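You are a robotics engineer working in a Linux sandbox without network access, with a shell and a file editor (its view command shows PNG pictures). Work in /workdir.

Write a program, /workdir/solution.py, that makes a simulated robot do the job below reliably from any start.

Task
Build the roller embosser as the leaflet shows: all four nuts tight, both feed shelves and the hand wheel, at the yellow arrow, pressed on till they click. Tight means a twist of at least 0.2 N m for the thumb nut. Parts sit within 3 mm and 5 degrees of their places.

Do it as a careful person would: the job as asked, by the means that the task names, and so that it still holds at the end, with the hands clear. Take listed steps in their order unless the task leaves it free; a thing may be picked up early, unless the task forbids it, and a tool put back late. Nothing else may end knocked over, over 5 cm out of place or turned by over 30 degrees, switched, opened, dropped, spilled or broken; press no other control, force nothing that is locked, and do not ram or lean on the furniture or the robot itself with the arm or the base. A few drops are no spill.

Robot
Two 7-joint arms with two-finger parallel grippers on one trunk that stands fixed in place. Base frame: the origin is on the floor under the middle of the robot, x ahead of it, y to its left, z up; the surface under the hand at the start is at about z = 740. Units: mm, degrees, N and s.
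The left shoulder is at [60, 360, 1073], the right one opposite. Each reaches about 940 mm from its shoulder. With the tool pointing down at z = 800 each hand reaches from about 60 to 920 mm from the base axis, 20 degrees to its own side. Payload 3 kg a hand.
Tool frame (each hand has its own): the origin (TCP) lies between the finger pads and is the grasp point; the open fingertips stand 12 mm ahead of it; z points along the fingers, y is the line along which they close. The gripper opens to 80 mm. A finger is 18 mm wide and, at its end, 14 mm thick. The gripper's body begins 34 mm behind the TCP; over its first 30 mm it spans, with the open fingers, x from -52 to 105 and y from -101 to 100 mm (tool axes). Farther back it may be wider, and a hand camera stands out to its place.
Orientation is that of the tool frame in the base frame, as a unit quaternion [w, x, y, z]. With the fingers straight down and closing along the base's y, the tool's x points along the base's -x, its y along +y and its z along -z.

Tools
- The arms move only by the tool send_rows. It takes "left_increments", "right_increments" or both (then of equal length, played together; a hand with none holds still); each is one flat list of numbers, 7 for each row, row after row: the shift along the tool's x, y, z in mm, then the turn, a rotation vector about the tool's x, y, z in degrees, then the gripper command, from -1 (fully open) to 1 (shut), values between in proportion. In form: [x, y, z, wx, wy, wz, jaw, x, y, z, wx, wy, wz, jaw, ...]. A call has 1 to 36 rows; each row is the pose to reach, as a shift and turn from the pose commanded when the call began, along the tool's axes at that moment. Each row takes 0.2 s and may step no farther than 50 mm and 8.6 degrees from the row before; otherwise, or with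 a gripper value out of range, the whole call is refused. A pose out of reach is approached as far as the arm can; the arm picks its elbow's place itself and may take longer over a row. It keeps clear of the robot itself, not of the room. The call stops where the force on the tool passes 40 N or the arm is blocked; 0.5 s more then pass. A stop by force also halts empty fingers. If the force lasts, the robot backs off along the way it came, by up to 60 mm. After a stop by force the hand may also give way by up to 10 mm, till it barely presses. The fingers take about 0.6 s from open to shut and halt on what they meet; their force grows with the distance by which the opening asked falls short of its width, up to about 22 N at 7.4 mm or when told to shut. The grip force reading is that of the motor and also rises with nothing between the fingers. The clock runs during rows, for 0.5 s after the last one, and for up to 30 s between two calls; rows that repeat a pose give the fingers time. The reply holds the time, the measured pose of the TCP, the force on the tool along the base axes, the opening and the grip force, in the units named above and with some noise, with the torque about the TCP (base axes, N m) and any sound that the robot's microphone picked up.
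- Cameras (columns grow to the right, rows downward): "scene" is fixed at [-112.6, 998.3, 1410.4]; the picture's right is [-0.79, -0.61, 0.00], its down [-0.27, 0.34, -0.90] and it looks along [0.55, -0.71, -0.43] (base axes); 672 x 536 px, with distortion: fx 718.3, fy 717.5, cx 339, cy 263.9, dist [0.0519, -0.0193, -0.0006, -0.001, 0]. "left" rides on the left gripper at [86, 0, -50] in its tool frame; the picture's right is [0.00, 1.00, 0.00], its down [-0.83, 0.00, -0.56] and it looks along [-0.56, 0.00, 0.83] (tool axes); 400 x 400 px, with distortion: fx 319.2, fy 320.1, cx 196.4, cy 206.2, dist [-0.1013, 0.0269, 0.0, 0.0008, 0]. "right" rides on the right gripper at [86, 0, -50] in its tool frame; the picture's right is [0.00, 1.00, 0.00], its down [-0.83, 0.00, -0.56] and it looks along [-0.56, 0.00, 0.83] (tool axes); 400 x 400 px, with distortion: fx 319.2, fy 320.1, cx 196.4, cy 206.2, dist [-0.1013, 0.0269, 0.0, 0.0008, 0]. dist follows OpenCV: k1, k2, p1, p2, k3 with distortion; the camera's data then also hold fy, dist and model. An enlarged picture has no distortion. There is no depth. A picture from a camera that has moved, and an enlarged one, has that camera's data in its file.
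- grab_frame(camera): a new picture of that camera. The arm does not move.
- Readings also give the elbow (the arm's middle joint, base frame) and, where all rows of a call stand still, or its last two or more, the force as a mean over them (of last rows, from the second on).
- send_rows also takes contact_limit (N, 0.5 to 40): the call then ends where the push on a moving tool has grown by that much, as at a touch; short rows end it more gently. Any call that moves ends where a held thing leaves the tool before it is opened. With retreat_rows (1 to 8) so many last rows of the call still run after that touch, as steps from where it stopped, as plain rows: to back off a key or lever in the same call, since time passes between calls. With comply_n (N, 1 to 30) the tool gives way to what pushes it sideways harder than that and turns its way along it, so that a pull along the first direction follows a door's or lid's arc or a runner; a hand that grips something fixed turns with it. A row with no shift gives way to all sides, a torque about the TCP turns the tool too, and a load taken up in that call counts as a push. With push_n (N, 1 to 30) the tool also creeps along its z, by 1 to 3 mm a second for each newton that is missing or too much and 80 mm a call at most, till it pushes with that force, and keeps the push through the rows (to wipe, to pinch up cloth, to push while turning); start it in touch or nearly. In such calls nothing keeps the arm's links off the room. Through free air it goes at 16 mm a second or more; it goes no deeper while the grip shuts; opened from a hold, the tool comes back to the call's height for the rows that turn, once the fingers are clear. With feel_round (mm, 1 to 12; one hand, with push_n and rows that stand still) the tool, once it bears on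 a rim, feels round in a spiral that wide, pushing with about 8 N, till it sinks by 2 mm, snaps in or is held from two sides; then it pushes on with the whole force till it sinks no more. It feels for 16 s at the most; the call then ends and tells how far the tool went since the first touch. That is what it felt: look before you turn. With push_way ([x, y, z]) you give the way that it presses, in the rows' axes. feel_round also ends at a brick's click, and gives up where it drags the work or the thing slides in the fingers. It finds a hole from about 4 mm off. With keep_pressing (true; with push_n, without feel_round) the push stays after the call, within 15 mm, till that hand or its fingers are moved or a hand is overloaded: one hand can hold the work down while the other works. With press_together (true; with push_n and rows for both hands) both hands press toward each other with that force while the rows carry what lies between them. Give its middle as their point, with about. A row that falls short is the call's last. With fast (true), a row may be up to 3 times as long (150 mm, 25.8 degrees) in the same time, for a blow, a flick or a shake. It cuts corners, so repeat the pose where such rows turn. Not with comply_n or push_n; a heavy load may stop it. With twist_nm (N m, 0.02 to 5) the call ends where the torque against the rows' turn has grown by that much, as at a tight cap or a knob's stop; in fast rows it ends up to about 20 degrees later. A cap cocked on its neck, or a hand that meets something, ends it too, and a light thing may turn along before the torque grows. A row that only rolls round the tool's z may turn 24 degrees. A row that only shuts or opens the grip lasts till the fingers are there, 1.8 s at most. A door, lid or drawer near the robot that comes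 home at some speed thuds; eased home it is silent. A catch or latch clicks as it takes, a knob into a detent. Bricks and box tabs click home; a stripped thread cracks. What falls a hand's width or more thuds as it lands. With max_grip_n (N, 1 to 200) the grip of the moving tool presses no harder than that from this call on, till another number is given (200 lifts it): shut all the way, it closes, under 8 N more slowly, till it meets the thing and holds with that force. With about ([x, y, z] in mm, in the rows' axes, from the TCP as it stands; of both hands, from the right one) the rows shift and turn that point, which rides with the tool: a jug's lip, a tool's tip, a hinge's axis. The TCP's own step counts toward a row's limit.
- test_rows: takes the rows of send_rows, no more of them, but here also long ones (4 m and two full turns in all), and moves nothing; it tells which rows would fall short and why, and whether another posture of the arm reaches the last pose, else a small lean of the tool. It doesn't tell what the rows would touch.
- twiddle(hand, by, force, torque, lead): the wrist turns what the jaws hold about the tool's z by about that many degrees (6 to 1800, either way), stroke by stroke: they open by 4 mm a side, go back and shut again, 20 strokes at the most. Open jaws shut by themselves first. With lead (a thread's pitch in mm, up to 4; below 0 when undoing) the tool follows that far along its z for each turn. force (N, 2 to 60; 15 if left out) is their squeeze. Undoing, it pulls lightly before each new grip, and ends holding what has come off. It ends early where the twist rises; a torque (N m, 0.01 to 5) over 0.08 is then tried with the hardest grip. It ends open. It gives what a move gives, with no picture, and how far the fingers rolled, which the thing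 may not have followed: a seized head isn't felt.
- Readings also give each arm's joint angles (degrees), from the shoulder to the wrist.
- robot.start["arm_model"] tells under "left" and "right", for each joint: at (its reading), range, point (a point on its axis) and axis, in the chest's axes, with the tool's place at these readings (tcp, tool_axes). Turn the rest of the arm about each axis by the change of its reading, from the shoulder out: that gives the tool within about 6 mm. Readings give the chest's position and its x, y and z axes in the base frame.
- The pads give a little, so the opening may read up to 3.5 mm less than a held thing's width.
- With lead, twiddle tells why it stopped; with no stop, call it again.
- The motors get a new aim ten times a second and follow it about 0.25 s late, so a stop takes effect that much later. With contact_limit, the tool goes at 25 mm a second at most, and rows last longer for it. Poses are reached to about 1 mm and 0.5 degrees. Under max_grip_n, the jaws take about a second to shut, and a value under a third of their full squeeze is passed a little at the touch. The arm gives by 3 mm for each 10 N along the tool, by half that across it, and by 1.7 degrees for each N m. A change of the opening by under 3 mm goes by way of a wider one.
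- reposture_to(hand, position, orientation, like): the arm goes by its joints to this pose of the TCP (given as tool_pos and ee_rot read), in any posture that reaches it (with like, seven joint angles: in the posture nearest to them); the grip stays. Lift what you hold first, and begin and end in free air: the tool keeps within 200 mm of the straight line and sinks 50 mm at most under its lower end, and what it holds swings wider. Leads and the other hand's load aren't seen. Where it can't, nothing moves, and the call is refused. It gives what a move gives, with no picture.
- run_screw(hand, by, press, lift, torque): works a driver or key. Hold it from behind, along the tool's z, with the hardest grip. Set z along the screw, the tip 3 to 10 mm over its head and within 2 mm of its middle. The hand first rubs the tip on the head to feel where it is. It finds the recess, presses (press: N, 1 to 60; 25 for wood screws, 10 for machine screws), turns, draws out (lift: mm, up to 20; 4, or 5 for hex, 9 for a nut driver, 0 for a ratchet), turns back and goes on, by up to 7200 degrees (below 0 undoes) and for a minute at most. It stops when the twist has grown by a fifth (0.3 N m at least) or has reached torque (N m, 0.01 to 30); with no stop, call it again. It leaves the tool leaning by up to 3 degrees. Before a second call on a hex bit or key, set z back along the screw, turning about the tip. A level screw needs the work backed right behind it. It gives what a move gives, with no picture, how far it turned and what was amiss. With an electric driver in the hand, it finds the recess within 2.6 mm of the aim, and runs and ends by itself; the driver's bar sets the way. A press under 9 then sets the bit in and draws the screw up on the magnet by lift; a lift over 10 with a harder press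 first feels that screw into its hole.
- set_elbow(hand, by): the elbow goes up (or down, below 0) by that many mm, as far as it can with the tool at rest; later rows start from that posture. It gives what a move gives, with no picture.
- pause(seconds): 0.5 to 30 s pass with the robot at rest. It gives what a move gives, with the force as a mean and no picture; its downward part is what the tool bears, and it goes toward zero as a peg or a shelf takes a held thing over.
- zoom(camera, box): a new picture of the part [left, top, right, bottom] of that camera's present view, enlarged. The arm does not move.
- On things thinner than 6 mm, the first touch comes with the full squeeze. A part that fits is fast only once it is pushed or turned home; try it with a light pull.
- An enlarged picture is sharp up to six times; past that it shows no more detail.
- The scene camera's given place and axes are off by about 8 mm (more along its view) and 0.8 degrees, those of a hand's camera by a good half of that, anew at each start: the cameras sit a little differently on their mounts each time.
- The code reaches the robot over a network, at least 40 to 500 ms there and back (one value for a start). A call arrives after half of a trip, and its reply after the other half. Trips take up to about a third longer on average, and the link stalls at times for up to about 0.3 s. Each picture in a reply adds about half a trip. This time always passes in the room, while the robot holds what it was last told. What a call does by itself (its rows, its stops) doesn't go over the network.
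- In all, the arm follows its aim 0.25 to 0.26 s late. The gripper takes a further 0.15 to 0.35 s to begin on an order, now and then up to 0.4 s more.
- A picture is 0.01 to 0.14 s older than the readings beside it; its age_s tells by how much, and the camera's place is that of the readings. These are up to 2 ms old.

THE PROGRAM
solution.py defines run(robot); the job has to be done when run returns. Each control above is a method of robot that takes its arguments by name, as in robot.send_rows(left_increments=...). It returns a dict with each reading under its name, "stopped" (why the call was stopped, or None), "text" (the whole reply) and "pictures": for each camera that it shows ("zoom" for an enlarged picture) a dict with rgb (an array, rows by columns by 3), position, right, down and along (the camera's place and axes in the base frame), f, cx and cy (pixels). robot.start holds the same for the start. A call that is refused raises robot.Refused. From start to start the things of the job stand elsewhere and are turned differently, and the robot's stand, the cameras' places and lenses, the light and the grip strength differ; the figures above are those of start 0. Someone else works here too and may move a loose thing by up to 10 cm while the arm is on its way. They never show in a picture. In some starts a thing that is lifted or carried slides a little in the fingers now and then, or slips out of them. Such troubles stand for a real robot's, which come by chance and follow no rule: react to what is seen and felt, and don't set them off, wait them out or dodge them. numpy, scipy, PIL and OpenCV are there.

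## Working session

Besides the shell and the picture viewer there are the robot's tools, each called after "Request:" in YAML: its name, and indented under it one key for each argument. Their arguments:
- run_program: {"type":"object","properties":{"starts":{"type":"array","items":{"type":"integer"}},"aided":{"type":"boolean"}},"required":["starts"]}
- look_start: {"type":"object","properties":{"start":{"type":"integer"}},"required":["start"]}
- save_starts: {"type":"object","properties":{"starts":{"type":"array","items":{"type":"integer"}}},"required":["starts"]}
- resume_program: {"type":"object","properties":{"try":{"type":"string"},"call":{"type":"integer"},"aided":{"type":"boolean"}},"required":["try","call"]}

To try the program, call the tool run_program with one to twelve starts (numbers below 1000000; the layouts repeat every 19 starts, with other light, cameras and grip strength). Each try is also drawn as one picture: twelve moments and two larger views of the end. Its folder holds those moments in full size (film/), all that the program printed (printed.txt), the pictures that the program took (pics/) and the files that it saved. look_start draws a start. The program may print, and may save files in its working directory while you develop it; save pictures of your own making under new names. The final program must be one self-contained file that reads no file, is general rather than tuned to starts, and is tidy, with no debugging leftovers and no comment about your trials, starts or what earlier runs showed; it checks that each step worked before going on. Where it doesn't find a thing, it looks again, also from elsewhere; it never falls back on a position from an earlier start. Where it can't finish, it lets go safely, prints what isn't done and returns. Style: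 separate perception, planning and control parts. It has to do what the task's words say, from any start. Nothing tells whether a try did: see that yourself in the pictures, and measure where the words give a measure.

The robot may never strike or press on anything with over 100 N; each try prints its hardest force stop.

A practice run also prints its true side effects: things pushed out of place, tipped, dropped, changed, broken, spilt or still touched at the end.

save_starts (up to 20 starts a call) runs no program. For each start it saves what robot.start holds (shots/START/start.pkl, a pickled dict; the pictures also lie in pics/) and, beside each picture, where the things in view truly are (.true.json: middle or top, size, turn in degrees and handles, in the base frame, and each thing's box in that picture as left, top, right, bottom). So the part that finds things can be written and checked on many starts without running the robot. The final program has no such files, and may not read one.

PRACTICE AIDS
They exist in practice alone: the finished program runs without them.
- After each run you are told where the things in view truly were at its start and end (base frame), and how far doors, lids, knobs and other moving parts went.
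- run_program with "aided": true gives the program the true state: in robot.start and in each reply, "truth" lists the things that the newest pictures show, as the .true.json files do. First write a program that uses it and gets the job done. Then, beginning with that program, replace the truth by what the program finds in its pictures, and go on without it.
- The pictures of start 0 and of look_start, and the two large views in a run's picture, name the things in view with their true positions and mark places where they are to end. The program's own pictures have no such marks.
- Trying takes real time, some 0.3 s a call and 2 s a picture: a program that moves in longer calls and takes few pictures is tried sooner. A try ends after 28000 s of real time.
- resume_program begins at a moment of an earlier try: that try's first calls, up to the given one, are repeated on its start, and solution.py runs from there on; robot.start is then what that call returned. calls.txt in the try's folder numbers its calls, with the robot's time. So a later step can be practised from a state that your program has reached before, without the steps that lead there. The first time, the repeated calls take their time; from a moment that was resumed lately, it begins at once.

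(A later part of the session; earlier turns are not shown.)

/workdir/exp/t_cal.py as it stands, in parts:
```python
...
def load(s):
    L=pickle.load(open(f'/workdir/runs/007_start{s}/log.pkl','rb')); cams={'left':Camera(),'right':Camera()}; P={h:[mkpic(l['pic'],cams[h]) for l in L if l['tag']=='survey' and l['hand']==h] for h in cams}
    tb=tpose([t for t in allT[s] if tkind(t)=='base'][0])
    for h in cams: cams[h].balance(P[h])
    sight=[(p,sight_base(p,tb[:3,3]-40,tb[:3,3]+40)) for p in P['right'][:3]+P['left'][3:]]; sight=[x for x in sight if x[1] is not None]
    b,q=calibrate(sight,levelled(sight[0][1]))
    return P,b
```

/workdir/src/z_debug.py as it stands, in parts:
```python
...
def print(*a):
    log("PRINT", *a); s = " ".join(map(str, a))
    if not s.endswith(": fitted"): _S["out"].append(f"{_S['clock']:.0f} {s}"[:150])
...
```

```bash
cd /workdir; cat src/f_control.py src/z_debug.py
```

```text
from e_planning import *  # module

# ======================================================================
# Control: one arm's moves, touches and pictures
# ======================================================================


class Setback(Exception):
    """A step did not work, but it can be tried again."""


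class Dropped(Setback):
    """The part has left the fingers."""


class Unfinished(Exception):
    """The job can't go on."""


class Arm:
    """Keeps track of the pose last commanded (aim) beside the pose measured (tool)."""

    ROWS = 21
    REST_POSTURE = [-24, -25, 0, 140, 0, 65, -24]

    def __init__(self, robot, side):
        self.robot, self.side = robot, side
        self.reach = Reach(1 if side == "left" else -1)
        self.camera = Camera()
        self.clicks = 0
        self.opening = 80.0
        self.parked = False
        self._read(robot.start)
        self.aim = self.tool

    def _read(self, reply):
        w, x, y, z = reply[self.side + "_ee_rot"]
        self.tool = pose(reply[self.side + "_tool_pos"], Rotation.from_quat([x, y, z, w]).as_matrix())
        self.force = np.array(reply[self.side + "_wrist_force"], float)
        self.width = reply[self.side + "_width"]
        self.stopped, self.text = reply.get("stopped"), reply.get("text", "")
        self.clicks += bool(re.search(r"heard:.*(snap|click)", self.text))

    def _rows(self, poses):
        numbers, last = [], ORIGIN
        for T in inverse(self.aim) @ np.array(poses):
            short = rotvec(T[:3, :3])
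            last = min(short, short - 360 * unit(short), key=lambda v: np.linalg.norm(v - last))
            numbers += [*T[:3, 3], *last, 1 - self.opening / 40]
        return {self.side + "_increments": [float(v) for v in numbers]}

    def _send(self, poses, **options):
        self.parked = False
        self._read(self.robot.send_rows(**self._rows(poses), **options))
        gave_way = self.stopped or "comply_n" in options or "push_n" in options
        self.aim = self.tool if gave_way else poses[-1]
        if self.stopped and "left the tool" in self.stopped:
            self.opening = min(80.0, self.width + 24)
            self._read(self.robot.send_rows(**self._rows([self.aim] * 3)))
            raise Dropped("it slipped out of the fingers")

    def go(self, *goals, stride=45, rest=0, **options):
        """Moves through the goals. Tells whether a touch or a block stopped it."""
        way = self.reach.steps([self.aim, *goals], stride)
        way += way[-1:] * rest
        for first in range(0, len(way), self.ROWS):
            self._send(way[first:first + self.ROWS], **options)
            if self.stopped:
                return True
            distance, degrees = gap(self.aim, self.tool)
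            if distance > 25 or degrees > 10:
                self.settle()
                raise Setback("the arm fell short of its way")
        return False

    def move(self, *goals, **options):
        """A move that is meant to meet nothing."""
        if self.go(*goals, **options):
            raise Setback("the hand met something on its way")

    def settle(self):
        """Waits till the tool is still, and brings the aim into line with where that is."""
        for _ in range(4):
            before = self.tool
            self._send([self.aim])
            if gap(before, self.tool)[0] < 0.3:
                break
        distance, degrees = gap(self.aim, self.tool)
        self.aim = between(self.aim, self.tool, 0.3 if distance < 1.5 and degrees < 1.2 else 1.0)

    def arrive(self, *goals, within=1.5, **options):
        """Moves through the goals and comes to rest at the last one."""
        for way in (goals, goals[-1:], goals[-1:]):
            self.move(*way, rest=2, **options)
            self.settle()
            distance, degrees = gap(self.tool, goals[-1])
            if distance < within and degrees < within:
                return
        if distance > within + 3 or degrees > within + 2:
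            raise Setback("the arm can't reach its place")

    def can_follow(self, poses):
        way = self.reach.steps([self.aim, *poses], 400, 50)
        try:
            return "fall short" not in self.robot.test_rows(**self._rows(way))["text"]
        except self.robot.Refused:
            return False

    def grip(self, opening):
        self.opening = float(opening)
        self._send([self.aim])

    def push(self, way, distance, force, stride=2.0, **options):
        """Goes along a direction till the push has grown by force. Tells whether it has."""
        return self.go(shifted(self.aim, way * distance), stride=stride, contact_limit=float(force), **options)

    def feel(self, way, force, radius):
        """Feels round for a hole while pushing along a direction."""
        self._send([self.aim] * 36, push_n=force, feel_round=radius, push_way=(way @ self.aim[:3, :3]).tolist())

    def twiddle(self, degrees, torque):
        """Turns what is between the fingers, stroke by stroke. Tells whether the torque was reached."""
        lead = float(np.sign(degrees)) * 2
        self._read(self.robot.twiddle(hand=self.side, by=degrees, force=20, torque=torque, lead=lead))
        self.aim, self.opening = self.tool, max(self.width, 39.0)
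        if self.stopped and "torque asked" not in self.stopped:
            raise Setback(self.stopped)
        return bool(self.stopped)

    def look(self, target=None, size=None):
        """A picture from the hand's camera; with a size in mm, enlarged to that much round a target."""
        if size is None:
            data = self.robot.grab_frame(camera=self.side)["pictures"][self.side]
        else:
            x, y, depth = apply(inverse(self.tool @ MOUNT @ self.camera.error), target)
            lens = self.robot.start["pictures"][self.side]
            half = min(lens["f"] * size / depth / 2, 195)
            u, v = np.clip(np.array([x, y]) * lens["f"] / depth + (lens["cx"], lens["cy"]), half, 399 - half)
            corners = [int(c) for c in (u - half, v - half, u + half, v + half)]
            data = self.robot.zoom(camera=self.side, box=corners)["pictures"]["zoom"]
        return Picture(data, self.camera, self.width)

    def park(self):
        """Goes up and out to its own side, and there takes a posture with the elbow up."""
        if self.parked:
            return
        place = pose((400, 600 * self.reach.sign, 1080), DOWN)
        high = aloft(self.aim)
        try:
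            self.go(high)
            self.go(raised(high, max(0, 980 - high[2, 3])), place)
        except Setback:
            pass
        self._read(self.robot.reposture_to(hand=self.side, position=place[:3, 3].tolist(),
                                           orientation=[0, 0, 1, 0], like=self.REST_POSTURE))
        self.aim = self.tool
        self.settle()
        self.parked = True


# ---------------- debugging harness (not part of the final program) ----------------
import pickle, time, traceback, builtins
_LOG, _REC, _S = open("log.txt", "w"), open("rec.pkl", "wb"), dict(clock=0, n=0, truth=[], t0=time.time(), out=[])
def log(*a):
    _LOG.write(f"[{_S['clock']:.0f}] " + " ".join(str(x) for x in a) + "\n"); _LOG.flush()
def print(*a):
    log("PRINT", *a); s = " ".join(map(str, a))
    if not s.endswith(": fitted"): _S["out"].append(f"{_S['clock']:.0f} {s}"[:150])
def rec(tag, **k):
    pickle.dump(dict(tag=tag, clock=_S["clock"], **k), _REC); _REC.flush()
def r1(x): return np.round(np.asarray(x, float), 1).tolist()
def show(T): return f"{r1(T[:3,3])} y{heading(T[:3,0]):.1f} t{angle(T[:3,2],EZ):.1f}"
def dif(A, B, frame=np.eye(4)):
    x = offset(A, B); return f"{r1(x[:3] @ frame[:3,:3])}{r1(np.degrees(x[3:] @ frame[:3,:3]))}"
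KN = {'embosser': 'base', 'black': 'black', 'white': 'white', 'red': 'red', 'grey': 'grey', 'pink': 'pink', 'cream': 'shelf', 'bridge': 'bridge', 'thumb': 'nut', 'hand': 'wheel'}
def tru(kind, p):
    c = [t for t in _S["truth"] if (KN.get(t["name"].split()[0]) == kind or kind in t["name"]) and "centre" in t]
    if not c: return ""
    t = min(c, key=lambda t: np.linalg.norm(np.array(t["centre"]) - p)); return f"TRUE{t['centre']} y{t.get('yaw')} t{t.get('tilt')}"
def ids(ps): return [p.n for p in ps]
def things(ts): return [(t.kind, t.place, t.score) for t in ts]
class _Robot:
    def __init__(s, r): s._r, s.start, s.Refused = r, r.start, r.Refused
    def __getattr__(s, name):
        def call(**k):
            try: r = getattr(s._r, name)(**k)
            except s.Refused as e: log("REFUSED", name, str(e)[:300]); raise
            _S["clock"] = r.get("clock", _S["clock"])
            if name in ("grab_frame", "zoom"): _S["truth"] = r.get("truth", []); _S["n"] += 1; return r
            h = k.get("hand") or ("left" if "left_increments" in k else "right")
            if name == "test_rows":
                if "fall short" in r["text"]: log("  test", h, r["text"].replace("\n", " ")[22:140])
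                return r
            o = {a: (round(b, 1) if isinstance(b, float) else b) for a, b in k.items() if "incr" not in a and a not in ("hand", "position", "orientation", "like", "push_way")}
            rows = k.get(h + "_increments", [])
            extra = " | ".join(l for l in r["text"].split("\n") if not l.startswith(("left", "right", "chest", "clock", "stop")))
            log("   ", name[:4], h[0], len(rows) // 7, o or "", r[h + "_tool_pos"], "F", r[h + "_wrist_force"], "w", r[h + "_width"], "j", [int(j) for j in r[h + "_joint angles"]] if len(rows) != 7 else "", "STOP " + re.sub(r"stopped in | \(\w+ hand\)|; the commanded pose.*|the force on the tool | by as much as was asked", "", r["stopped"])[:130] if r.get("stopped") else "", extra[-120:])
            return r
        return call
_pinit = Picture.__init__
def _pi(s, data, camera, opening):
    _pinit(s, data, camera, opening); s.n = _S["n"]
    rec("pic", n=s.n, meta={k: v for k, v in data.items() if k != "rgb"}, opening=opening, cam=id(camera), error=camera.error, cast=camera.cast, truth=_S["truth"])
Picture.__init__ = _pi
def wrap(owner, name, after):
    f = owner[name] if isinstance(owner, dict) else getattr(owner, name)
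    def g(*a, **k):
        t = time.time(); pre = getattr(a[0], "base", None); r = f(*a, **k); _S["dt"], _S["pre"] = round(time.time() - t), pre
        try: after(r, *a, **k)
        except Exception: log(traceback.format_exc())
        return r
    owner.__setitem__(name, g) if isinstance(owner, dict) else setattr(owner, name, g)
_G = globals()
def _cal(r, sightings, base):
    cams = list(dict.fromkeys(p.camera for p, _ in sightings))
    log("CAL", len(sightings), show(r[0]), round(r[1], 2), tru("base", r[0][:3, 3]), [dif(np.eye(4), c.error) for c in cams]); rec("cal", base=r[0], cams={id(c): (c.error, c.cast) for c in cams}, pics=ids(p for p, _ in sightings))
wrap(_G, "calibrate", _cal)
def _find(r, wanted, pictures, low, high, others, *a, **k):
    log("FIND", f"{_S['dt']}s", wanted, ids(pictures), "; ".join(f"{t.kind} {t.score:.2f} {t.middle.round().astype(int).tolist()} t{angle(t.place[:3,2],EZ):.0f}" for t in r)); rec("find", wanted=wanted, pics=ids(pictures), low=low, high=high, others=things(others), found=things(r))
wrap(_G, "find", _find)
def _again(r, thing, pictures, others):
    log("AGAIN", thing.kind, f"{_S['dt']}s", ids(pictures), r and f"{r.score:.2f} {show(r.place)} d{dif(thing.place, r.place)}", tru(thing.kind, thing.middle)); rec("again", kind=thing.kind, old=thing.place, place=r and r.place, score=r and r.score, pics=ids(pictures), others=things(others))
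wrap(_G, "find_again", _again)
def _conf(r, thing, pictures, latest, others):
    log("CONF", latest.n, None if r is None else dif(thing.place, r), tru(thing.kind, thing.middle)); rec("conf", kind=thing.kind, old=thing.place, place=r, pics=[latest.n], others=things(others))
wrap(_G, "confirmed", _conf)
def _held(r, kind, expected, tool, picture):
    log("HELD", kind, picture.n, round(r[1], 2), dif(expected, r[0], tool), show(r[0]), tru(kind, r[0][:3, 3])); rec("held", kind=kind, old=expected, place=r[0], score=r[1], tool=tool, pics=[picture.n], others=[])
wrap(_G, "held_pose", _held)
def _track(r, scene, pictures, held=()):
    others = scene.machine()[1:] + list(held) + scene.loose
    log("BASE", ids(pictures), r, round(quality(SHAPES["base"], scene.base, pictures, solids_of(others)), 2), dif(_S["pre"], scene.base), show(scene.base), tru("base", scene.base[:3, 3])); rec("base", kind="base", place=scene.base, old=_S["pre"], pics=ids(pictures), others=things(others))
wrap(Scene, "track_base", _track)
def _seat(r, scene, kind, seat, pictures):
    log("SEAT", kind, ids(pictures), round(r.score, 2), dif(scene.base @ seat, r.place, scene.base), show(r.place), tru(kind, r.middle)); rec("seat", kind=kind, place=r.place, old=scene.base @ seat, score=r.score, pics=ids(pictures), others=things(scene.things()))
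wrap(_G, "part_at_seat", _seat)
def _work(r, b, plans):
    log("PLAN", f"{_S['dt']}s", r and f"{r.thing.kind} arm{r.reach.sign} w{r.width}/{r.opening} lean {lean_of(r.start @ r.grasp):.0f}>{lean_of(r.end @ r.grasp):.0f} to {show(r.end)} grasp{r1(r.grasp[:3,3])}")
    if r is None: rec("noplan", base=b.scene.base, fitted=b.scene.fitted, furniture=things(b.scene.furniture), loose=things(b.scene.loose), cradles=things(b.scene.cradles))
wrap(Builder, "workable", _work)
_run = run
def run(robot):
    try: _run(_Robot(robot))
    except Exception: _S["out"].append(traceback.format_exc()[-900:]); log(traceback.format_exc())
    builtins.print("\n".join(_S["out"][-8:]), f"| {_S['clock']:.0f}s sim, {time.time() - _S['t0']:.0f}s real, {_S['n']} pics")
```

```bash
cd /workdir; sed -n 1,270p src/g_job.py
```

```text
from f_control import *  # module

# ======================================================================
# The job
# ======================================================================

NAMES = {"black": "black foot block", "grey": "grey roller", "white": "white bearing block",
         "pink": "pink roller", "shelf": "feed shelf", "red": "red pressure block",
         "bridge": "bridge plate", "nut": "thumb nut", "wheel": "hand wheel"}
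TABLE = ((230, -560), (950, 560))
SURVEY = {"left": [(400, 380), (640, 400), (800, 270), (720, 60), (420, 110)],
          "right": [(400, -430), (420, -170), (640, -170), (800, -200), (680, -440)]}
ATTEMPTS = 12
# Closer than this over its seat, a part is on its posts or in its notches or slots.
ENGAGED = {"black": 99, "white": 63, "red": 33, "grey": 3, "pink": 3, "shelf": 5.5, "bridge": 21, "nut": 12}
THREAD_LENGTH, THREAD_PITCH, NUT_TORQUE = 8.2, 1.25, 0.35


class Hands:
    """Both arms, of which one works at a time while the other is parked."""

    def __init__(self, robot, scene):
        self.arms = [Arm(robot, "left"), Arm(robot, "right")]
        self.reaches = [arm.reach for arm in self.arms]
        self.scene = scene

    def of(self, reach):
        return self.arms[self.reaches.index(reach)]

    def use(self, arm):
        for other in self.arms:
            if other is not arm:
                other.park()
        return arm

    def park(self):
        for arm in self.arms:
            arm.park()

    def way(self, arm, goal, load=None):
        way = route(arm.reach, arm.aim, goal, self.scene.things(), load)
        if way is None:
            raise Setback("there is no free way")
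        return way

    def handiest(self, target, distance):
        """The arm that sees a point most easily."""
        def effort(arm):
            options = viewpoints(arm.reach, target, distance, 0, None, self.scene.things())
            return next(options, (np.inf,))[0] + 0.5 * arm.parked - arm.reach.sign * target[1] / 200

        return self.use(min(self.arms, key=effort))

    def views(self, arm, target, distance, count=1, tilt=0, yaw=None, size=None):
        """Pictures of a point from different sides, as many of them as can be had."""
        pictures = []
        for tool in spread_views(arm.reach, target, distance, tilt, yaw, self.scene.things()):
            way = route(arm.reach, arm.aim, tool, self.scene.things())
            if way is not None and arm.can_follow(way):
                arm.opening = 80.0
                arm.arrive(*way, within=8)
                pictures.append(arm.look(target, size))
            if len(pictures) == count:
                break
        return pictures


class Lookout:
    """Keeps the scene up to date by looking."""

    def __init__(self, hands, scene):
        self.hands, self.scene = hands, scene
        self.surveys = 0
        self.mistakes = []
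        self.base_in_doubt = False

    def survey(self):
        """Pictures of the whole table, each time from somewhat other places."""
        turned, shift = (0, 50, -50)[self.surveys % 3], (0, 60, -40, 110)[self.surveys % 4]
        self.surveys += 1
        pictures = []
        for arm in self.hands.arms:
            self.hands.use(arm)
            for x, y in SURVEY[arm.side]:
                target = np.array([x, y + shift * arm.reach.sign, TABLE_Z])
                pictures += self.hands.views(arm, target, 430, tilt=20, yaw=turned)
        return pictures

    def get_bearings(self):
        """Finds the base, calibrates the cameras on it, and finds everything else."""
        for _ in range(3):
            pictures = self.survey()
            for arm in self.hands.arms:
                arm.camera.balance([p for p in pictures if p.camera is arm.camera])
            if self.calibrate_on_base(pictures):
                break
        else:
            raise Unfinished("the base was not found")
        self.scene.furniture = find({"leaflet": 1, "board": 2}, pictures, *TABLE, self.scene.things())
        self.take_stock(pictures)
        self.scene.cradles = [t for t in self.scene.loose if t.kind in ("grey", "pink", "wheel")]

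    def calibrate_on_base(self, pictures):
        sightings = sight_base(pictures, (300, -350), (750, 300))
        if not sightings:
            return False
        far, near, middle = [], [], levelled(sightings[0][1])[:3, 3]
        for arm in self.hands.arms[::-1]:
            self.hands.use(arm)
            far += self.hands.views(arm, middle + 40 * EZ, 300, count=4, tilt=5)
            near += self.hands.views(arm, middle + 70 * EZ, 170, count=3)
        sightings = sight_base(far, middle - 45, middle + 45)
        if len({p.camera for p, _ in sightings}) < 2:
            return False
        base = calibrate(sightings, levelled(sightings[0][1]))[0]
        fits = [(p, *fit(SHAPES["base"], base, [p], stiffness(2, 0.5))) for p in far + near]
        sightings = [(p, T) for p, T, score in fits if score > 0.5]
        if any(sum(p.camera is arm.camera for p, _ in sightings) < 3 for arm in self.hands.arms):
            return False
        base, score = calibrate(sightings, levelled(base))
        self.scene.base = base if score > 0.5 else None
        return score > 0.5

    def check_base(self):
        """Makes sure of where the base stands, and searches for it if it has been shifted."""
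        above = self.scene.base[:3, 3] + (POST_TOP + 5) * EZ
        arm = self.hands.handiest(above, 170)
        for distance in (170, 300):
            pictures = self.hands.views(arm, above, distance, count=2, tilt=15)
            if pictures and (self.scene.track_base(pictures) or self.scene.locate_base(pictures)):
                self.base_in_doubt = False
                return
        raise Setback("the base doesn't show where it was")

    def take_stock(self, pictures):
        self.scene.loose = []
        self.scene.loose = find(self.scene.wanted(), pictures, *TABLE, self.scene.things(),
                                mistakes=self.mistakes)

    def seek(self, kind, point):
        """Looks round a point for a part that was last seen or lost there."""
        point = np.array([*point[:2], TABLE_Z])
        pictures = self.hands.views(self.hands.handiest(point, 380), point, 380, count=3, tilt=12)
        near_machine = np.linalg.norm(point - self.scene.base[:3, 3]) < 220
        found = find({kind: 1}, pictures, point - 190, point + 190, self.scene.things(),
                     100 if near_machine else 40, self.mistakes)
        self.scene.loose += found

    def choose(self, kind):
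        """The loose part of a kind that lies on the machine, or else promises least trouble."""
        def rank(thing):
            trouble = thing.troubles + angle(thing.place[:3, 2], EZ) / 60 - thing.score
            return not self.scene.lies_on_machine(thing), trouble

        for _ in range(3):
            known = [t for t in self.scene.loose if t.kind == kind]
            if known:
                return min(known, key=rank)
            self.take_stock(self.survey())
        raise Unfinished(f"no further {NAMES[kind]} was found")

    def inspect(self, thing):
        """Looks at a loose part from close by. Gives it as it is now, and the pictures."""
        scene, middle = self.scene, thing.middle
        arm = self.hands.handiest(middle, 230)
        pictures = self.hands.views(arm, middle, 230, count=2, size=125 if thing.kind == "nut" else None)
        scene.loose.remove(thing)
        found = find_again(thing, pictures, scene.things())
        if found is None or found.score < CONVINCING:
            self.mistakes += [thing] * (thing.score < CONVINCING)
            self.seek(thing.kind, middle)
            raise Setback("it is not where it was seen")
        found.troubles = thing.troubles
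        scene.loose.append(found)
        scene.refresh(pictures, found)
        return found, pictures

    def fitted_part(self, arm, kind, seat):
        """Looks at a seat, from more sides if need be. Gives the part as found on or above it, or None."""
        scene, target = self.scene, apply(self.scene.base, seat[:3, 3])
        pictures = [] if arm.parked else [arm.look()]
        for more in (0, 2) if pictures else (2,):
            pictures += self.hands.views(arm, target, 190, count=more) if more else []
            if not scene.track_base(pictures, [Thing(kind, scene.base @ seat)]) and more:
                scene.locate_base(pictures)
            part = part_at_seat(scene, kind, seat, pictures)
            if part.score > CONVINCING + 0.05 and is_seated(part, scene.base @ seat):
                break
        return part if part.score > CONVINCING - 0.07 else None


class Builder:
    """Takes the steps of the leaflet in their order."""

    def __init__(self, robot):
        self.robot = robot
        self.scene = Scene()
        self.hands = Hands(robot, self.scene)
        self.lookout = Lookout(self.hands, self.scene)

    def build(self):
        self.hands.park()
        self.persist("finding the kit", self.lookout.get_bearings)
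        for kind, count in KIT.items():
            for _ in range(count):
                self.persist(NAMES[kind], self.fit_next, kind)
                print(f"{NAMES[kind]}: fitted")
            if kind == "nut":
                for seat in SEATS["nut"]:
                    self.persist(NAMES[kind], self.retighten, pose(seat))
        self.hands.park()

    def persist(self, what, step, *arguments):
        for _ in range(ATTEMPTS):
            try:
                return step(*arguments)
            except (Setback, self.robot.Refused) as setback:
                print(f"{what}: {setback}")
                self.hands.park()
        raise Unfinished(f"{what}: it did not work in {ATTEMPTS} attempts")

    def fit_next(self, kind):
        self.hands.park()
        if self.lookout.base_in_doubt:
            self.lookout.check_base()
            self.hands.park()
        thing = self.lookout.choose(kind)
        for _ in range(4):
            thing.troubles += 1
            thing, pictures = self.lookout.inspect(thing)
            plan = self.workable(fittings(self.scene, thing, self.hands.reaches))
            if plan is not None:
                return self.fit(plan, pictures)
            plan = self.workable(stagings(self.scene, thing, self.hands.reaches))
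            if plan is not None:
                print(f"{NAMES[kind]}: setting it down elsewhere for a better grip")
                thing = self.set_aside(plan, pictures)
            else:
                self.make_room(thing)
            self.hands.park()
        raise Setback("no grip for fitting it was found")

    def workable(self, plans):
        """The first of the plans that its arm can follow."""
        for plan in itertools.islice(plans, 30):
            arm = self.hands.use(self.hands.of(plan.reach))
            way = plan.way(arm.aim, self.scene.things())
            if way is not None and arm.can_follow(way):
                return plan
        return None

    def make_room(self, thing):
        """Moves a loose neighbour out of the way."""
        for other in blockers(self.scene, thing, self.hands.reaches):
            if next(stagings(self.scene, other, self.hands.reaches), None) is not None:
                other, pictures = self.lookout.inspect(other)
                plan = self.workable(stagings(self.scene, other, self.hands.reaches))
                if plan is not None:
                    print(f"{NAMES[thing.kind]}: moving a {NAMES[other.kind]} out of its way")
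                    return self.set_aside(plan, pictures)
        raise Setback("the fingers can't get at it")

    # ---- Taking and setting down ----

    def take(self, plan, pictures):
        """Grips and lifts a part. Gives the arm that holds it."""
        arm, thing = self.hands.of(plan.reach), plan.thing
        before = backed(plan.start @ plan.grasp, STANDOFF)
        arm.opening = plan.opening
        arm.move(*self.hands.way(arm, before))
```

```bash
cd /workdir; sed -n 270,520p src/g_job.py
```

```text
        arm.move(*self.hands.way(arm, before))
        arm.arrive(before, stride=15, contact_limit=10)
        place = confirmed(thing, pictures, arm.look(), self.scene.things(without=thing))
        if place is None:
            self.scene.loose.remove(thing)
            arm.go(raised(aloft(arm.aim), 30))
            self.lookout.seek(thing.kind, thing.middle)
            raise Setback("it has been moved")
        plan.start = place @ inverse(thing.place) @ plan.start
        take = plan.start @ plan.grasp
        arm.move(backed(take, STANDOFF))
        if arm.go(take, stride=10, rest=1, contact_limit=6):
            short = gap(arm.tool, take)[0]
            arm.go(backed(arm.aim, 1.0 if short < 4 else STANDOFF - short))
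            if short >= 4:
                raise Setback("the fingers met something")
        arm.grip(0)
        if not plan.holds(arm.width):
            arm.grip(plan.opening)
            arm.go(backed(take, STANDOFF))
            raise Setback("the fingers didn't get hold of it")
        if arm.push(EZ, 12, 14, stride=4):
            arm.grip(plan.opening)
            raise Setback("it is stuck")
        self.scene.loose.remove(thing)
        return arm

    def set_down(self, arm, plan, place):
        """Lowers the held part to a pose till it touches, and lets go."""
        tool = place @ plan.grasp
        arm.arrive(*self.hands.way(arm, tool, plan.load), raised(tool, 30))
        arm.push(-EZ, 33, 3, stride=3)
        arm.grip(min(80, plan.width + 9))
        arm.go(backed(arm.aim, STANDOFF))
        thing = Thing(plan.thing.kind, place, troubles=plan.thing.troubles)
        self.scene.loose.append(thing)
        return thing

    @contextlib.contextmanager
    def carrying(self, arm, plan):
        """Whatever goes wrong meanwhile, the part is put back, or looked for if it fell."""
        try:
            try:
                yield
            except (Setback, self.robot.Refused):
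                if arm.opening == 0:
                    self.set_down(arm, plan, plan.start)
                raise
        except Dropped:
            where = arm.tool[:3, 3]
            arm.park()
            self.lookout.seek(plan.thing.kind, where)
            raise

    def set_aside(self, plan, pictures):
        arm = self.take(plan, pictures)
        with self.carrying(arm, plan):
            return self.set_down(arm, plan, plan.end)

    # ---- Fitting ----

    def fit(self, plan, pictures):
        kind, scene = plan.thing.kind, self.scene
        seat = inverse(scene.base) @ plan.end
        arm = self.take(plan, pictures)
        clicks, self.lookout.base_in_doubt = arm.clicks, True
        with self.carrying(arm, plan):
            if kind == "wheel":
                self.slide_on_wheel(arm, plan, seat)
            else:
                self.insert(arm, plan, seat)
        if kind == "nut":
            with contextlib.suppress(Setback):
                self.run_down(arm, seat)
        arm.grip(min(80, plan.width + 10))
        arm.arrive(aloft(raised(arm.aim, 20)), within=3)
        if kind == "shelf":
            self.press_shelf(arm, seat, clicks)
        elif kind == "wheel" and arm.clicks == clicks:
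            self.press_wheel(seat)
        part = self.lookout.fitted_part(arm, kind, seat)
        if part is None:
            self.lookout.seek(kind, apply(scene.base, seat[:3, 3]))
            raise Setback("it doesn't show in its place")
        if not is_seated(part, scene.base @ seat, slack=3.0 * (arm.clicks > clicks)):
            scene.loose.append(part)
            raise Setback("it doesn't sit in its place")
        scene.fitted.append((kind, inverse(scene.base) @ part.place))
        self.lookout.base_in_doubt = False

    def line_up(self, arm, plan, place):
        """Brings the held part to a pose in the base's frame, by what the camera shows of both.
        Gives the part's pose in the tool frame."""
        kind, held = plan.load
        goal = self.scene.base @ place @ inverse(held)
        arm.arrive(*self.hands.way(arm, goal, (kind, held)), goal)
        for _ in range(3):
            picture = arm.look()
            seen, score = held_pose(kind, arm.tool @ held, arm.tool, picture)
            if score > CONVINCING:
                held = inverse(arm.tool) @ seen
            if not self.scene.track_base([picture], [Thing(kind, arm.tool @ held)]):
                raise Setback("the base doesn't show where it was")
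            goal = self.scene.base @ place @ inverse(held)
            distance, degrees = gap(arm.tool, goal)
            if gap(held, plan.load[1])[1] > 25 or not hand_clear([goal], plan.width, self.scene.things()):
                raise Setback("it has slid too far in the fingers")
            arm.arrive(goal)
            if distance < 3 and degrees < 2.5:
                break
        return held

    def insert(self, arm, plan, seat):
        """Lowers the held part onto its posts, or into its notches or slots, as far as the hand can go."""
        kind, scene = plan.thing.kind, self.scene
        for _ in range(3):
            held = self.line_up(arm, plan, raised(seat, HOVER[kind]))
            seated, above = scene.base @ seat @ inverse(held), arm.aim
            rise = release_height(kind, seated, plan.width + 10, scene.things())
            height, weight = seated[2, 3] + (THREAD_LENGTH - 2 if kind == "nut" else rise - 1), arm.force[2]
            self.lower(arm, height, weight)
            if arm.tool[2, 3] - seated[2, 3] > ENGAGED[kind]:
                arm.feel(-EZ, 8, 4)
                self.lower(arm, height, weight)
            if arm.tool[2, 3] - seated[2, 3] < ENGAGED[kind]:
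                for radius in (1.5, 2.5):
                    if kind in SLIDE and arm.tool[2, 3] - height > 3.5:
                        arm.feel(-EZ, 5, radius)
                        self.lower(arm, height, weight)
                return
            arm.go(raised(arm.aim, above[2, 3] - arm.aim[2, 3]), stride=5)
        raise Setback("it doesn't go on")

    @staticmethod
    def lower(arm, height, weight):
        """Goes down gently, giving way sideways, till the tool is at a height or gets no further."""
        stalls = 0
        for _ in range(8):
            before = arm.tool[2, 3]
            if before - height < 0.8 or stalls == 2:
                break
            limit = max(10 - (arm.force[2] - weight), 3)
            arm.push(-EZ, min(before - height, 60), limit, stride=3, comply_n=2)
            stalls = stalls + 1 if before - arm.tool[2, 3] < 0.7 else 0

    def run_down(self, arm, seat):
        """Screws a nut down till it is tight, and keeps the hand on the post's axis meanwhile."""
        middle = apply(self.scene.base, seat[:3, 3]) + NUT_GRIP * EZ
        for turns in range(12):
            if turns or lean_of(arm.tool) > 2:
                if arm.opening == 0:
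                    arm.grip(40)
                rise = max(0.0, THREAD_LENGTH - THREAD_PITCH * turns)
                arm.arrive(pose(middle + rise * EZ, facing(arm.reach.chart(arm.tool)[6])))
            if arm.twiddle(360, NUT_TORQUE):
                return
        raise Setback("it doesn't get tight")

    def retighten(self, seat):
        """Tries a nut's twist once more, now that the others are down too."""
        place = self.scene.base @ seat
        options = nut_grips(self.hands.reaches, place, self.scene.things())
        for reach, tool in itertools.islice(options, 10):
            arm = self.hands.use(self.hands.of(reach))
            way = route(reach, arm.aim, tool, self.scene.things())
            if way is not None and arm.can_follow([*way, tool]):
                arm.opening = 40.0
                arm.arrive(*way)
                arm.arrive(tool, stride=6, contact_limit=8)
                if not any(arm.twiddle(360, NUT_TORQUE) for _ in range(3)):
                    raise Setback("it doesn't get tight")
                return arm.move(aloft(arm.aim))
        raise Setback("the arms can't reach it")

    def approach(self, arms, point, way):
        """Brings shut fingertips to just short of a point that they are to press along a direction."""
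        for reach, tool in itertools.islice(pokes([a.reach for a in arms], point, way, self.scene.things()), 10):
            arm = self.hands.of(reach)
            path = route(reach, arm.aim, tool, self.scene.things())
            if path is not None and arm.can_follow([*path, tool]):
                arm.opening = 0.0
                arm.arrive(*path)
                arm.arrive(tool, stride=10, contact_limit=8)
                return arm
        raise Setback("the fingers can't get there to press")

    def press_shelf(self, arm, seat, clicks):
        for x, force in ((0, 10), (24, 15), (-24, 15), (0, 24)):
            top = apply(self.scene.base, seat[:3, 3] + (x, 4 * np.sign(seat[1, 3]), 20.9))
            self.approach([arm], top, -EZ).push(-EZ, POKE_GAP + 8, force, stride=1.5)
            arm.settle()
            arm.arrive(aloft(arm.aim), within=3)
            if arm.clicks > clicks:
                arm.grip(80)
                return
        arm.grip(80)

    def slide_on_wheel(self, arm, plan, seat):
        inward = -self.scene.base[:3, 0]
        held = self.line_up(arm, plan, shifted(seat, (24, 0, 40)))
        home = self.scene.base @ seat @ inverse(held)
        arm.arrive(shifted(home, -24 * inward), stride=10)
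        clicks = arm.clicks
        arm.push(inward, 30, 5, stride=1.5)
        if (home[:3, 3] - arm.tool[:3, 3]) @ inward > 11:
            arm.feel(inward, 8, 4)
        if (home[:3, 3] - arm.tool[:3, 3]) @ inward > 11:
            arm.go(shifted(home, -24 * inward), stride=5)
            raise Setback("it doesn't go on its stub")
        if arm.clicks == clicks:
            arm.push(inward, 12, max(11 + arm.force @ inward, 2), stride=1.0)
            arm.settle()

    def press_wheel(self, seat):
        """Presses the wheel home while the other hand backs the machine at its far end."""
        self.hands.park()
        base, inward = self.scene.base, -self.scene.base[:3, 0]
        pressing, backing = self.hands.arms[::1 if inward[1] < 0 else -1]
        clicks = pressing.clicks
        self.approach([backing], apply(base, (-90, 0, 66)), -inward).push(-inward, POKE_GAP + 5, 2, stride=1.0)
        self.approach([pressing], apply(base, seat[:3, 3] + (14, 0, 0)), inward)
        pressing.push(inward, POKE_GAP + 18, 8, stride=1.0)
        for _ in range(5):
            if pressing.clicks == clicks:
                pressing.push(inward, 8, 5, stride=1.0)
                pressing.settle()
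        for arm, way in ((pressing, -inward), (backing, inward)):
            arm.go(shifted(arm.aim, 22 * way), stride=4)
        self.hands.park()

    def let_go(self):
        for arm in self.hands.arms:
            with contextlib.suppress(Setback, self.robot.Refused):
                if arm.opening == 0 and arm.width > 2:
                    arm.push(-EZ, arm.tool[2, 3] - TABLE_Z, 4, stride=5)
                    arm.grip(min(80, arm.width + 12))
                arm.park()


def run(robot):
    builder = Builder(robot)
    try:
        builder.build()
        print("The embosser is built.")
    except (Unfinished, Setback, robot.Refused) as reason:
        builder.let_go()
        missing = ", ".join(f"{n} x {NAMES[kind]}" for kind, n in builder.scene.wanted().items())
        print(f"Not finished: {reason}. Still to fit: {missing or 'nothing, but the last checks are open'}.")
```

```bash
cd /workdir; cat exp/short.py; cat dev.sh mk.sh lg.sh raw.sh; cat exp/tw.py; ls runs | tail -30; python3 exp/tw.py 019_start7 019_start16 | cut -c1-220 | head -60
```

```text
def _build(self):
    self.hands.park()
    self.persist("finding the kit", self.lookout.get_bearings)
    for kind in ("black", "black", "grey", "white", "white", "pink", "wheel"):
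        self.persist(NAMES[kind], self.fit_next, kind)
    self.hands.park()
Builder.build = _build
ATTEMPTS = 3
#!/bin/sh
cd /workdir; ./mk.sh src/[a-g]_*.py src/z_debug.py "$@"; python -m pyflakes solution.py 2>/dev/null | head; cd tmp && python -c "
import sys; sys.path.insert(0,'..'); import solution"
#!/bin/sh
cat "$@" | grep -v '# module$' > /workdir/solution.py
#!/bin/bash
# lg.sh RUN [grep pattern] [width]
grep -v '^\[[0-9]*\]     ' runs/$1/log.txt | grep -v '\]   test' | grep -E "${2:-.}" | cut -c1-${3:-200}
#!/bin/bash
# raw.sh RUN FROM TO [width] : raw log without settles/joints/tests
awk -F'[][]' -v a=$2 -v b=$3 '$2>=a && $2<=b' runs/$1/log.txt | grep -v '\]   test' | grep -vE 'send . 1  .* j +$' | sed -E "s/ j \[[^]]*\]//; s/'contact_limit'/cl/; s/'comply_n'/co/; s/^\[([0-9]+)\] +/\1 /; s/, /,/g" | cut -c1-${4:-170}
import sys,re
for run in sys.argv[1:]:
    print('==',run); last=None; line=''
    for l in open(f'/workdir/runs/{run}/log.txt'):
        m=re.search(r'(twid|send) (\w) \d+ (?:\{.*?\})? \[([^\]]*)\]',l)
        if 'PRINT' in l and 'nut' in l: print(line,'|',l.split('PRINT thumb nut:')[-1].strip()[:30]); line=''
        if not m: continue
        p=[float(x) for x in m[3].split(',')]
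        if m[1]=='twid':
            d=((p[0]-last[0])**2+(p[1]-last[1])**2)**.5
            st=re.search(r'STOP (.*?) fingers rolled',l); ro=re.search(r'rolled: ([-\d.]+) \| strokes: (\d+)',l)
            line+=f" {m[2]}[{d:.1f} z{p[2]-800:.1f}"+(f" {ro[1][:-2]}/{ro[2]}" if ro and (ro[1]!='360.0' or ro[2]!='3') else '')+(' '+st[1][-22:] if st else '')+']'
        last=p
    print(line)
008_start8
009_start8
010_start8
011_start8
012_start8
013_start8
014_start8
015_start1
015_start4
016_start11
016_start4
017_start1
017_start13
017_start6
018_start0
018_start10
018_start13
018_start15
018_start3
018_start4
018_start8
018_start9
019_start1
019_start12
019_start15
019_start16
019_start2
019_start3
019_start5
019_start7
== 019_start7
 | it has been moved
 r[0.6 z65.0 360/4] r[0.9 z65.0 360/4] r[0.9 z62.8 360/4] r[1.2 z62.1 360/4] r[1.1 z60.3 360/4] r[1.2 z59.4 360/4] r[1.9 z59.6 113/3 o the torque asked for] | fitted
 l[0.4 z66.4] l[0.8 z63.8] l[0.6 z62.0] l[1.5 z61.3] l[0.4 z60.0] l[1.0 z58.5] l[1.8 z61.5 360/4] l[2.0 z59.1 256/5 o the torque asked for] | fitted
 r[1.3 z66.0 360/4] r[1.1 z64.4 360/4] r[1.1 z63.8 360/4] r[1.2 z62.4 360/4] r[0.6 z60.5 360/4] r[1.7 z59.6 360/4] r[1.2 z59.1 159/5 o the torque asked for] | fitted
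 l[1.4 z63.8] l[0.5 z64.7] l[1.3 z63.2] l[0.9 z61.7] l[0.2 z60.5] l[0.8 z59.2] l[3.3 z61.5 360/5] l[0.5 z59.4 45/2 o the torque asked for] | fitted
 r[1.8 z59.6 190/4 o the torque asked for] l[2.8 z60.9 348/5 o the torque asked for] r[1.6 z59.0 197/5 o the torque asked for] r[2.3 z58.4 170/4 o the torque asked for]
== 019_start16
 r[0.7 z67.2] r[1.8 z64.6] r[1.9 z62.5] r[1.9 z61.4] r[1.8 z60.8] r[2.6 z59.7] r[5.0 z60.9 360/5] r[7.2 z63.0] r[5.5 z58.2 89/3 lip, at about 0.27 N m] | fitted
 l[1.6 z65.0] l[1.1 z64.2] l[1.7 z63.0] l[1.7 z61.0] l[1.8 z61.3] l[1.1 z59.9] l[3.4 z60.6 292/6 o the torque asked for] | fitted
 l[0.6 z64.1] l[0.5 z63.5] l[1.3 z63.4] l[1.4 z62.1] l[1.7 z60.5] l[1.1 z59.7] l[1.1 z62.1] l[19.8 z61.9 191/4 o the torque asked for] | fitted
 r[0.4 z66.3] r[1.1 z64.1] r[0.9 z63.3] r[1.5 z61.2] r[1.1 z60.4] r[1.2 z58.8] r[2.7 z60.4 309/4 o the torque asked for] | fitted
 r[0.5 z59.0 233/4 o the torque asked for] r[2.8 z60.8 360/5] r[0.7 z60.8 360/4] r[1.0 z61.0 295/5 o the torque asked for] r[0.8 z59.5 175/4 o the torque asked for] r[1.2 z61.4 360/5] r[1.6 z60.8 213/7 o the torque asked
```

```bash
cd /workdir; ./lg.sh 019_start3 "" 200 | tail -40
```

```text
[378] PLAN 1s grey arm-1 w30/48 lean 0>0 to [441.1, -209.2, 787.6] y-89.6 t0.0 grasp[40.0, 0.0, 1.0]
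[389] CONF 44 [-0.2, 0.0, -0.5][-0.4, 0.1, -0.0] TRUE[311.0, -461.0, 767.0] y180.0 t90
[393] PRINT grey roller: the arm fell short of its way
[416] AGAIN grey 0s [45, 46] 0.63 [310.0, -460.1, 766.7] y90.0 t0.1 d[0.1, -0.1, -0.4][-0.1, 0.0, 0.0] TRUE[311.0, -461.0, 767.0] y180.0 t90
[416] PLAN 1s grey arm-1 w30/48 lean 0>0 to [441.1, -209.2, 787.6] y-89.6 t0.0 grasp[40.0, 0.0, 1.0]
[427] CONF 47 [-0.6, 0.2, -0.5][-0.4, 0.2, -0.0] TRUE[311.0, -461.0, 767.0] y180.0 t90
[431] PRINT grey roller: the arm fell short of its way
[465] AGAIN grey 0s [48, 49] 0.63 [309.8, -460.1, 766.7] y90.0 t0.1 d[-0.2, 0.0, -0.0][-0.0, 0.0, -0.0] TRUE[311.0, -461.0, 767.0] y180.0 t90
[465] PLAN 1s grey arm-1 w30/48 lean 0>0 to [441.1, -209.2, 787.6] y-89.6 t0.0 grasp[40.0, 0.0, 1.0]
[476] CONF 50 [-0.2, 0.2, -0.2][-0.3, 0.2, -0.1] TRUE[311.0, -461.0, 767.0] y180.0 t90
[479] PRINT grey roller: the arm fell short of its way
[504] AGAIN grey 0s [51, 52] 0.63 [310.0, -460.3, 766.6] y90.0 t0.1 d[0.2, -0.2, -0.1][-0.0, 0.0, 0.0] TRUE[311.0, -461.0, 767.0] y180.0 t90
[504] PLAN 1s grey arm-1 w30/48 lean 0>0 to [441.1, -209.2, 787.6] y-89.6 t0.0 grasp[40.0, 0.0, 1.0]
[514] CONF 53 [-0.6, 0.2, -0.5][-0.4, 0.2, -0.1] TRUE[311.0, -461.0, 767.0] y180.0 t90
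[519] PRINT grey roller: the arm fell short of its way
[542] AGAIN grey 0s [54, 55] 0.61 [309.9, -460.2, 767.1] y90.0 t0.1 d[-0.1, 0.1, 0.5][0.0, -0.0, 0.0] TRUE[311.0, -461.0, 767.0] y180.0 t90
[542] PLAN 1s grey arm-1 w30/48 lean 0>0 to [441.1, -209.2, 787.6] y-89.6 t0.0 grasp[40.0, 0.0, 1.0]
[554] CONF 56 [-0.4, 0.2, -0.6][-0.4, 0.1, -0.0] TRUE[311.0, -461.0, 767.0] y180.0 t90
[557] PRINT grey roller: the arm fell short of its way
[580] AGAIN grey 0s [57, 58] 0.61 [310.0, -460.3, 766.8] y90.0 t0.1 d[0.1, -0.1, -0.2][-0.0, 0.0, -0.0] TRUE[311.0, -461.0, 767.0] y180.0 t90
[580] PLAN 1s grey arm-1 w30/48 lean 0>0 to [441.1, -209.2, 787.6] y-89.6 t0.0 grasp[40.0, 0.0, 1.0]
[591] CONF 59 [-0.5, 0.2, -0.5][-0.4, 0.2, -0.0] TRUE[311.0, -461.0, 767.0] y180.0 t90
[595] PRINT grey roller: the arm fell short of its way
[620] AGAIN grey 0s [60, 61] 0.62 [309.9, -460.1, 767.1] y90.0 t0.1 d[-0.2, 0.2, 0.2][0.1, -0.0, -0.0] TRUE[311.0, -461.0, 767.0] y180.0 t90
[620] PLAN 1s grey arm-1 w30/48 lean 0>0 to [441.1, -209.2, 787.6] y-89.6 t0.0 grasp[40.0, 0.0, 1.0]
[631] CONF 62 [-0.5, 0.2, -0.8][-0.4, 0.1, 0.0] TRUE[311.0, -461.0, 767.0] y180.0 t90
[634] PRINT grey roller: the arm fell short of its way
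[657] AGAIN grey 0s [63, 64] 0.62 [309.9, -460.1, 766.4] y90.0 t0.2 d[0.1, -0.0, -0.6][-0.1, 0.0, 0.0] TRUE[311.0, -461.0, 767.0] y180.0 t90
[657] PLAN 1s grey arm-1 w30/48 lean 0>0 to [441.1, -209.2, 787.6] y-89.6 t0.0 grasp[40.0, 0.0, 1.0]
[668] CONF 65 [-0.2, 0.2, -0.2][-0.2, 0.1, -0.1] TRUE[311.0, -461.0, 767.0] y180.0 t90
[672] PRINT grey roller: the arm fell short of its way
[694] AGAIN grey 0s [66, 67] 0.63 [310.0, -460.0, 766.6] y90.0 t0.1 d[0.0, 0.2, 0.2][0.1, -0.0, -0.0] TRUE[311.0, -461.0, 767.0] y180.0 t90
[694] PLAN 1s grey arm-1 w30/48 lean 0>0 to [441.1, -209.2, 787.6] y-89.6 t0.0 grasp[40.0, 0.0, 1.0]
[705] CONF 68 [-0.2, 0.2, -0.3][-0.3, 0.1, -0.0] TRUE[311.0, -461.0, 767.0] y180.0 t90
[711] PRINT grey roller: the arm fell short of its way
[734] AGAIN grey 0s [69, 70] 0.63 [309.8, -460.0, 766.5] y90.0 t0.2 d[-0.1, -0.0, -0.1][-0.1, 0.0, 0.0] TRUE[311.0, -461.0, 767.0] y180.0 t90
[734] PLAN 1s grey arm-1 w30/48 lean 0>0 to [441.1, -209.2, 787.6] y-89.6 t0.0 grasp[40.0, 0.0, 1.0]
[745] CONF 71 [-0.2, 0.1, -0.3][-0.2, 0.1, -0.1] TRUE[311.0, -461.0, 767.0] y180.0 t90
[750] PRINT grey roller: the arm fell short of its way
[759] PRINT Not finished: grey roller: it did not work in 12 attempts. Still to fit: 1 x grey roller, 2 x white bearing block, 1 x pink roller, 2 x feed shelf, 2 x red pressure block, 1 x bridge plate
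```

```bash
cd /workdir; awk -F'[][]' '$2>=378 && $2<=402' runs/019_start3/log.txt | cut -c1-200; echo; awk -F'[][]' '$2>=416 && $2<=440' runs/019_start3/log.txt | cut -c1-200 | grep -v "send r 1 "; python3 - <<'E'
import pickle
s=pickle.load(open('/workdir/shots/0/start.pkl','rb'))
for j in s['arm_model']['right']['joints'] if 'joints' in s['arm_model']['right'] else [s['arm_model']['right']]: print(j)
E
```

```text
[378]     send r 1  [296.0, -459.0, 912.5] F [-1.0, 0.3, 0.0] w 79.5 j   
[378] AGAIN grey 0s [42, 43] 0.61 [309.9, -460.1, 767.1] y89.9 t0.0 d[-0.1, 0.0, 0.4][0.2, -0.0, -0.0] TRUE[311.0, -461.0, 767.0] y180.0 t90
[378] PLAN 1s grey arm-1 w30/48 lean 0>0 to [441.1, -209.2, 787.6] y-89.6 t0.0 grasp[40.0, 0.0, 1.0]
[384]     send r 14  [309.7, -499.9, 891.2] F [0.9, -0.5, 0.7] w 47.6 j [7, -32, -49, 173, -42, 37, -91]  
[388]     send r 8 {'contact_limit': 10} [309.2, -499.7, 813.2] F [0.6, 1.0, 0.4] w 47.6 j [37, -5, -77, 173, -32, 8, -97]  
[389]     send r 1  [309.2, -499.7, 813.2] F [0.1, -0.2, -0.5] w 47.6 j   
[389] CONF 44 [-0.2, 0.0, -0.5][-0.4, 0.1, -0.0] TRUE[311.0, -461.0, 767.0] y180.0 t90
[391]     send r 1  [309.2, -499.7, 813.2] F [0.5, 0.5, 0.0] w 47.6 j   
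[392]     send r 6 {'contact_limit': 6} [309.2, -499.6, 813.2] F [-0.2, -1.0, 0.1] w 47.6 j [36, -4, -76, 173, -33, 8, -96]  
[393]     send r 1  [309.2, -499.6, 813.2] F [-0.6, -0.4, 0.3] w 47.6 j   
[393] PRINT grey roller: the arm fell short of its way
[395]     send r 2  [310.6, -499.0, 890.5] F [-0.6, 0.1, -0.2] w 47.6 j [12, -35, -56, 172, -49, 40, -86]  
[400]     send r 14  [399.0, -599.5, 1079.6] F [0.4, 0.0, 0.0] w 47.6 j [1, -28, -33, 141, -17, 63, -21]  
[402]     repo r 0  [399.9, -600.2, 1080.3] F [-0.7, -0.3, -0.9] w 47.6 j [-27, -23, -7, 141, -3, 61, -32]  

[416] AGAIN grey 0s [45, 46] 0.63 [310.0, -460.1, 766.7] y90.0 t0.1 d[0.1, -0.1, -0.4][-0.1, 0.0, 0.0] TRUE[311.0, -461.0, 767.0] y180.0 t90
[416] PLAN 1s grey arm-1 w30/48 lean 0>0 to [441.1, -209.2, 787.6] y-89.6 t0.0 grasp[40.0, 0.0, 1.0]
[422]     send r 14  [309.6, -500.0, 891.2] F [-0.3, 0.8, 0.6] w 47.6 j [6, -32, -48, 173, -42, 36, -91]  
[426]     send r 8 {'contact_limit': 10} [309.7, -499.2, 812.6] F [0.4, 0.5, 0.0] w 47.6 j [39, -4, -78, 173, -33, 8, -96]  
[427] CONF 47 [-0.6, 0.2, -0.5][-0.4, 0.2, -0.0] TRUE[311.0, -461.0, 767.0] y180.0 t90
[430]     send r 6 {'contact_limit': 6} [309.7, -499.1, 812.6] F [0.2, -0.8, 0.0] w 47.6 j [38, -4, -77, 173, -34, 8, -95]  
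[431] PRINT grey roller: the arm fell short of its way
[433]     send r 2  [308.6, -499.5, 891.4] F [-0.1, -0.8, 0.2] w 47.6 j [12, -36, -55, 173, -49, 40, -86]  
{'at': [14.72, -4.48, 5.02, 130.91, 0.49, 53.55, 19.41], 'range': [[-164.0, 164.0], [-99.0, 99.0], [-164.0, 164.0], [6.0, 174.0], [-164.0, 164.0], [-33.0, 179.0], [-209.0, 119.0]], 'point': [[60.0, -360.0, 0.0], [60.0, -360.0, 0.0], [36.1, -366.3, 315.0], [113.5, -338.5, 321.5], [450.8, -218.7, 159.7], [450.8, -218.7, 159.7], [533.8, -189.4, 52.7]], 'axis': [[0.0, 0.0, 1.0], [-0.254, 0.9672, 0.0], [-0.0756, -0.0199, 0.9969], [-0.3375, 0.9413, -0.0068], [0.7586, 0.2677, -0.5941], [-0.3328, 0.943, 0.0], [0.0001, 0.0, -1.0]], 'slides': [False, False, False, False, False, False, False], 'tcp': [533.8, -189.4, -47.3], 'tool_axes': [[-1.0, -0.0005, -0.0001], [-0.0005, 1.0, 0.0], [0.0001, 0.0, -1.0]]}
```

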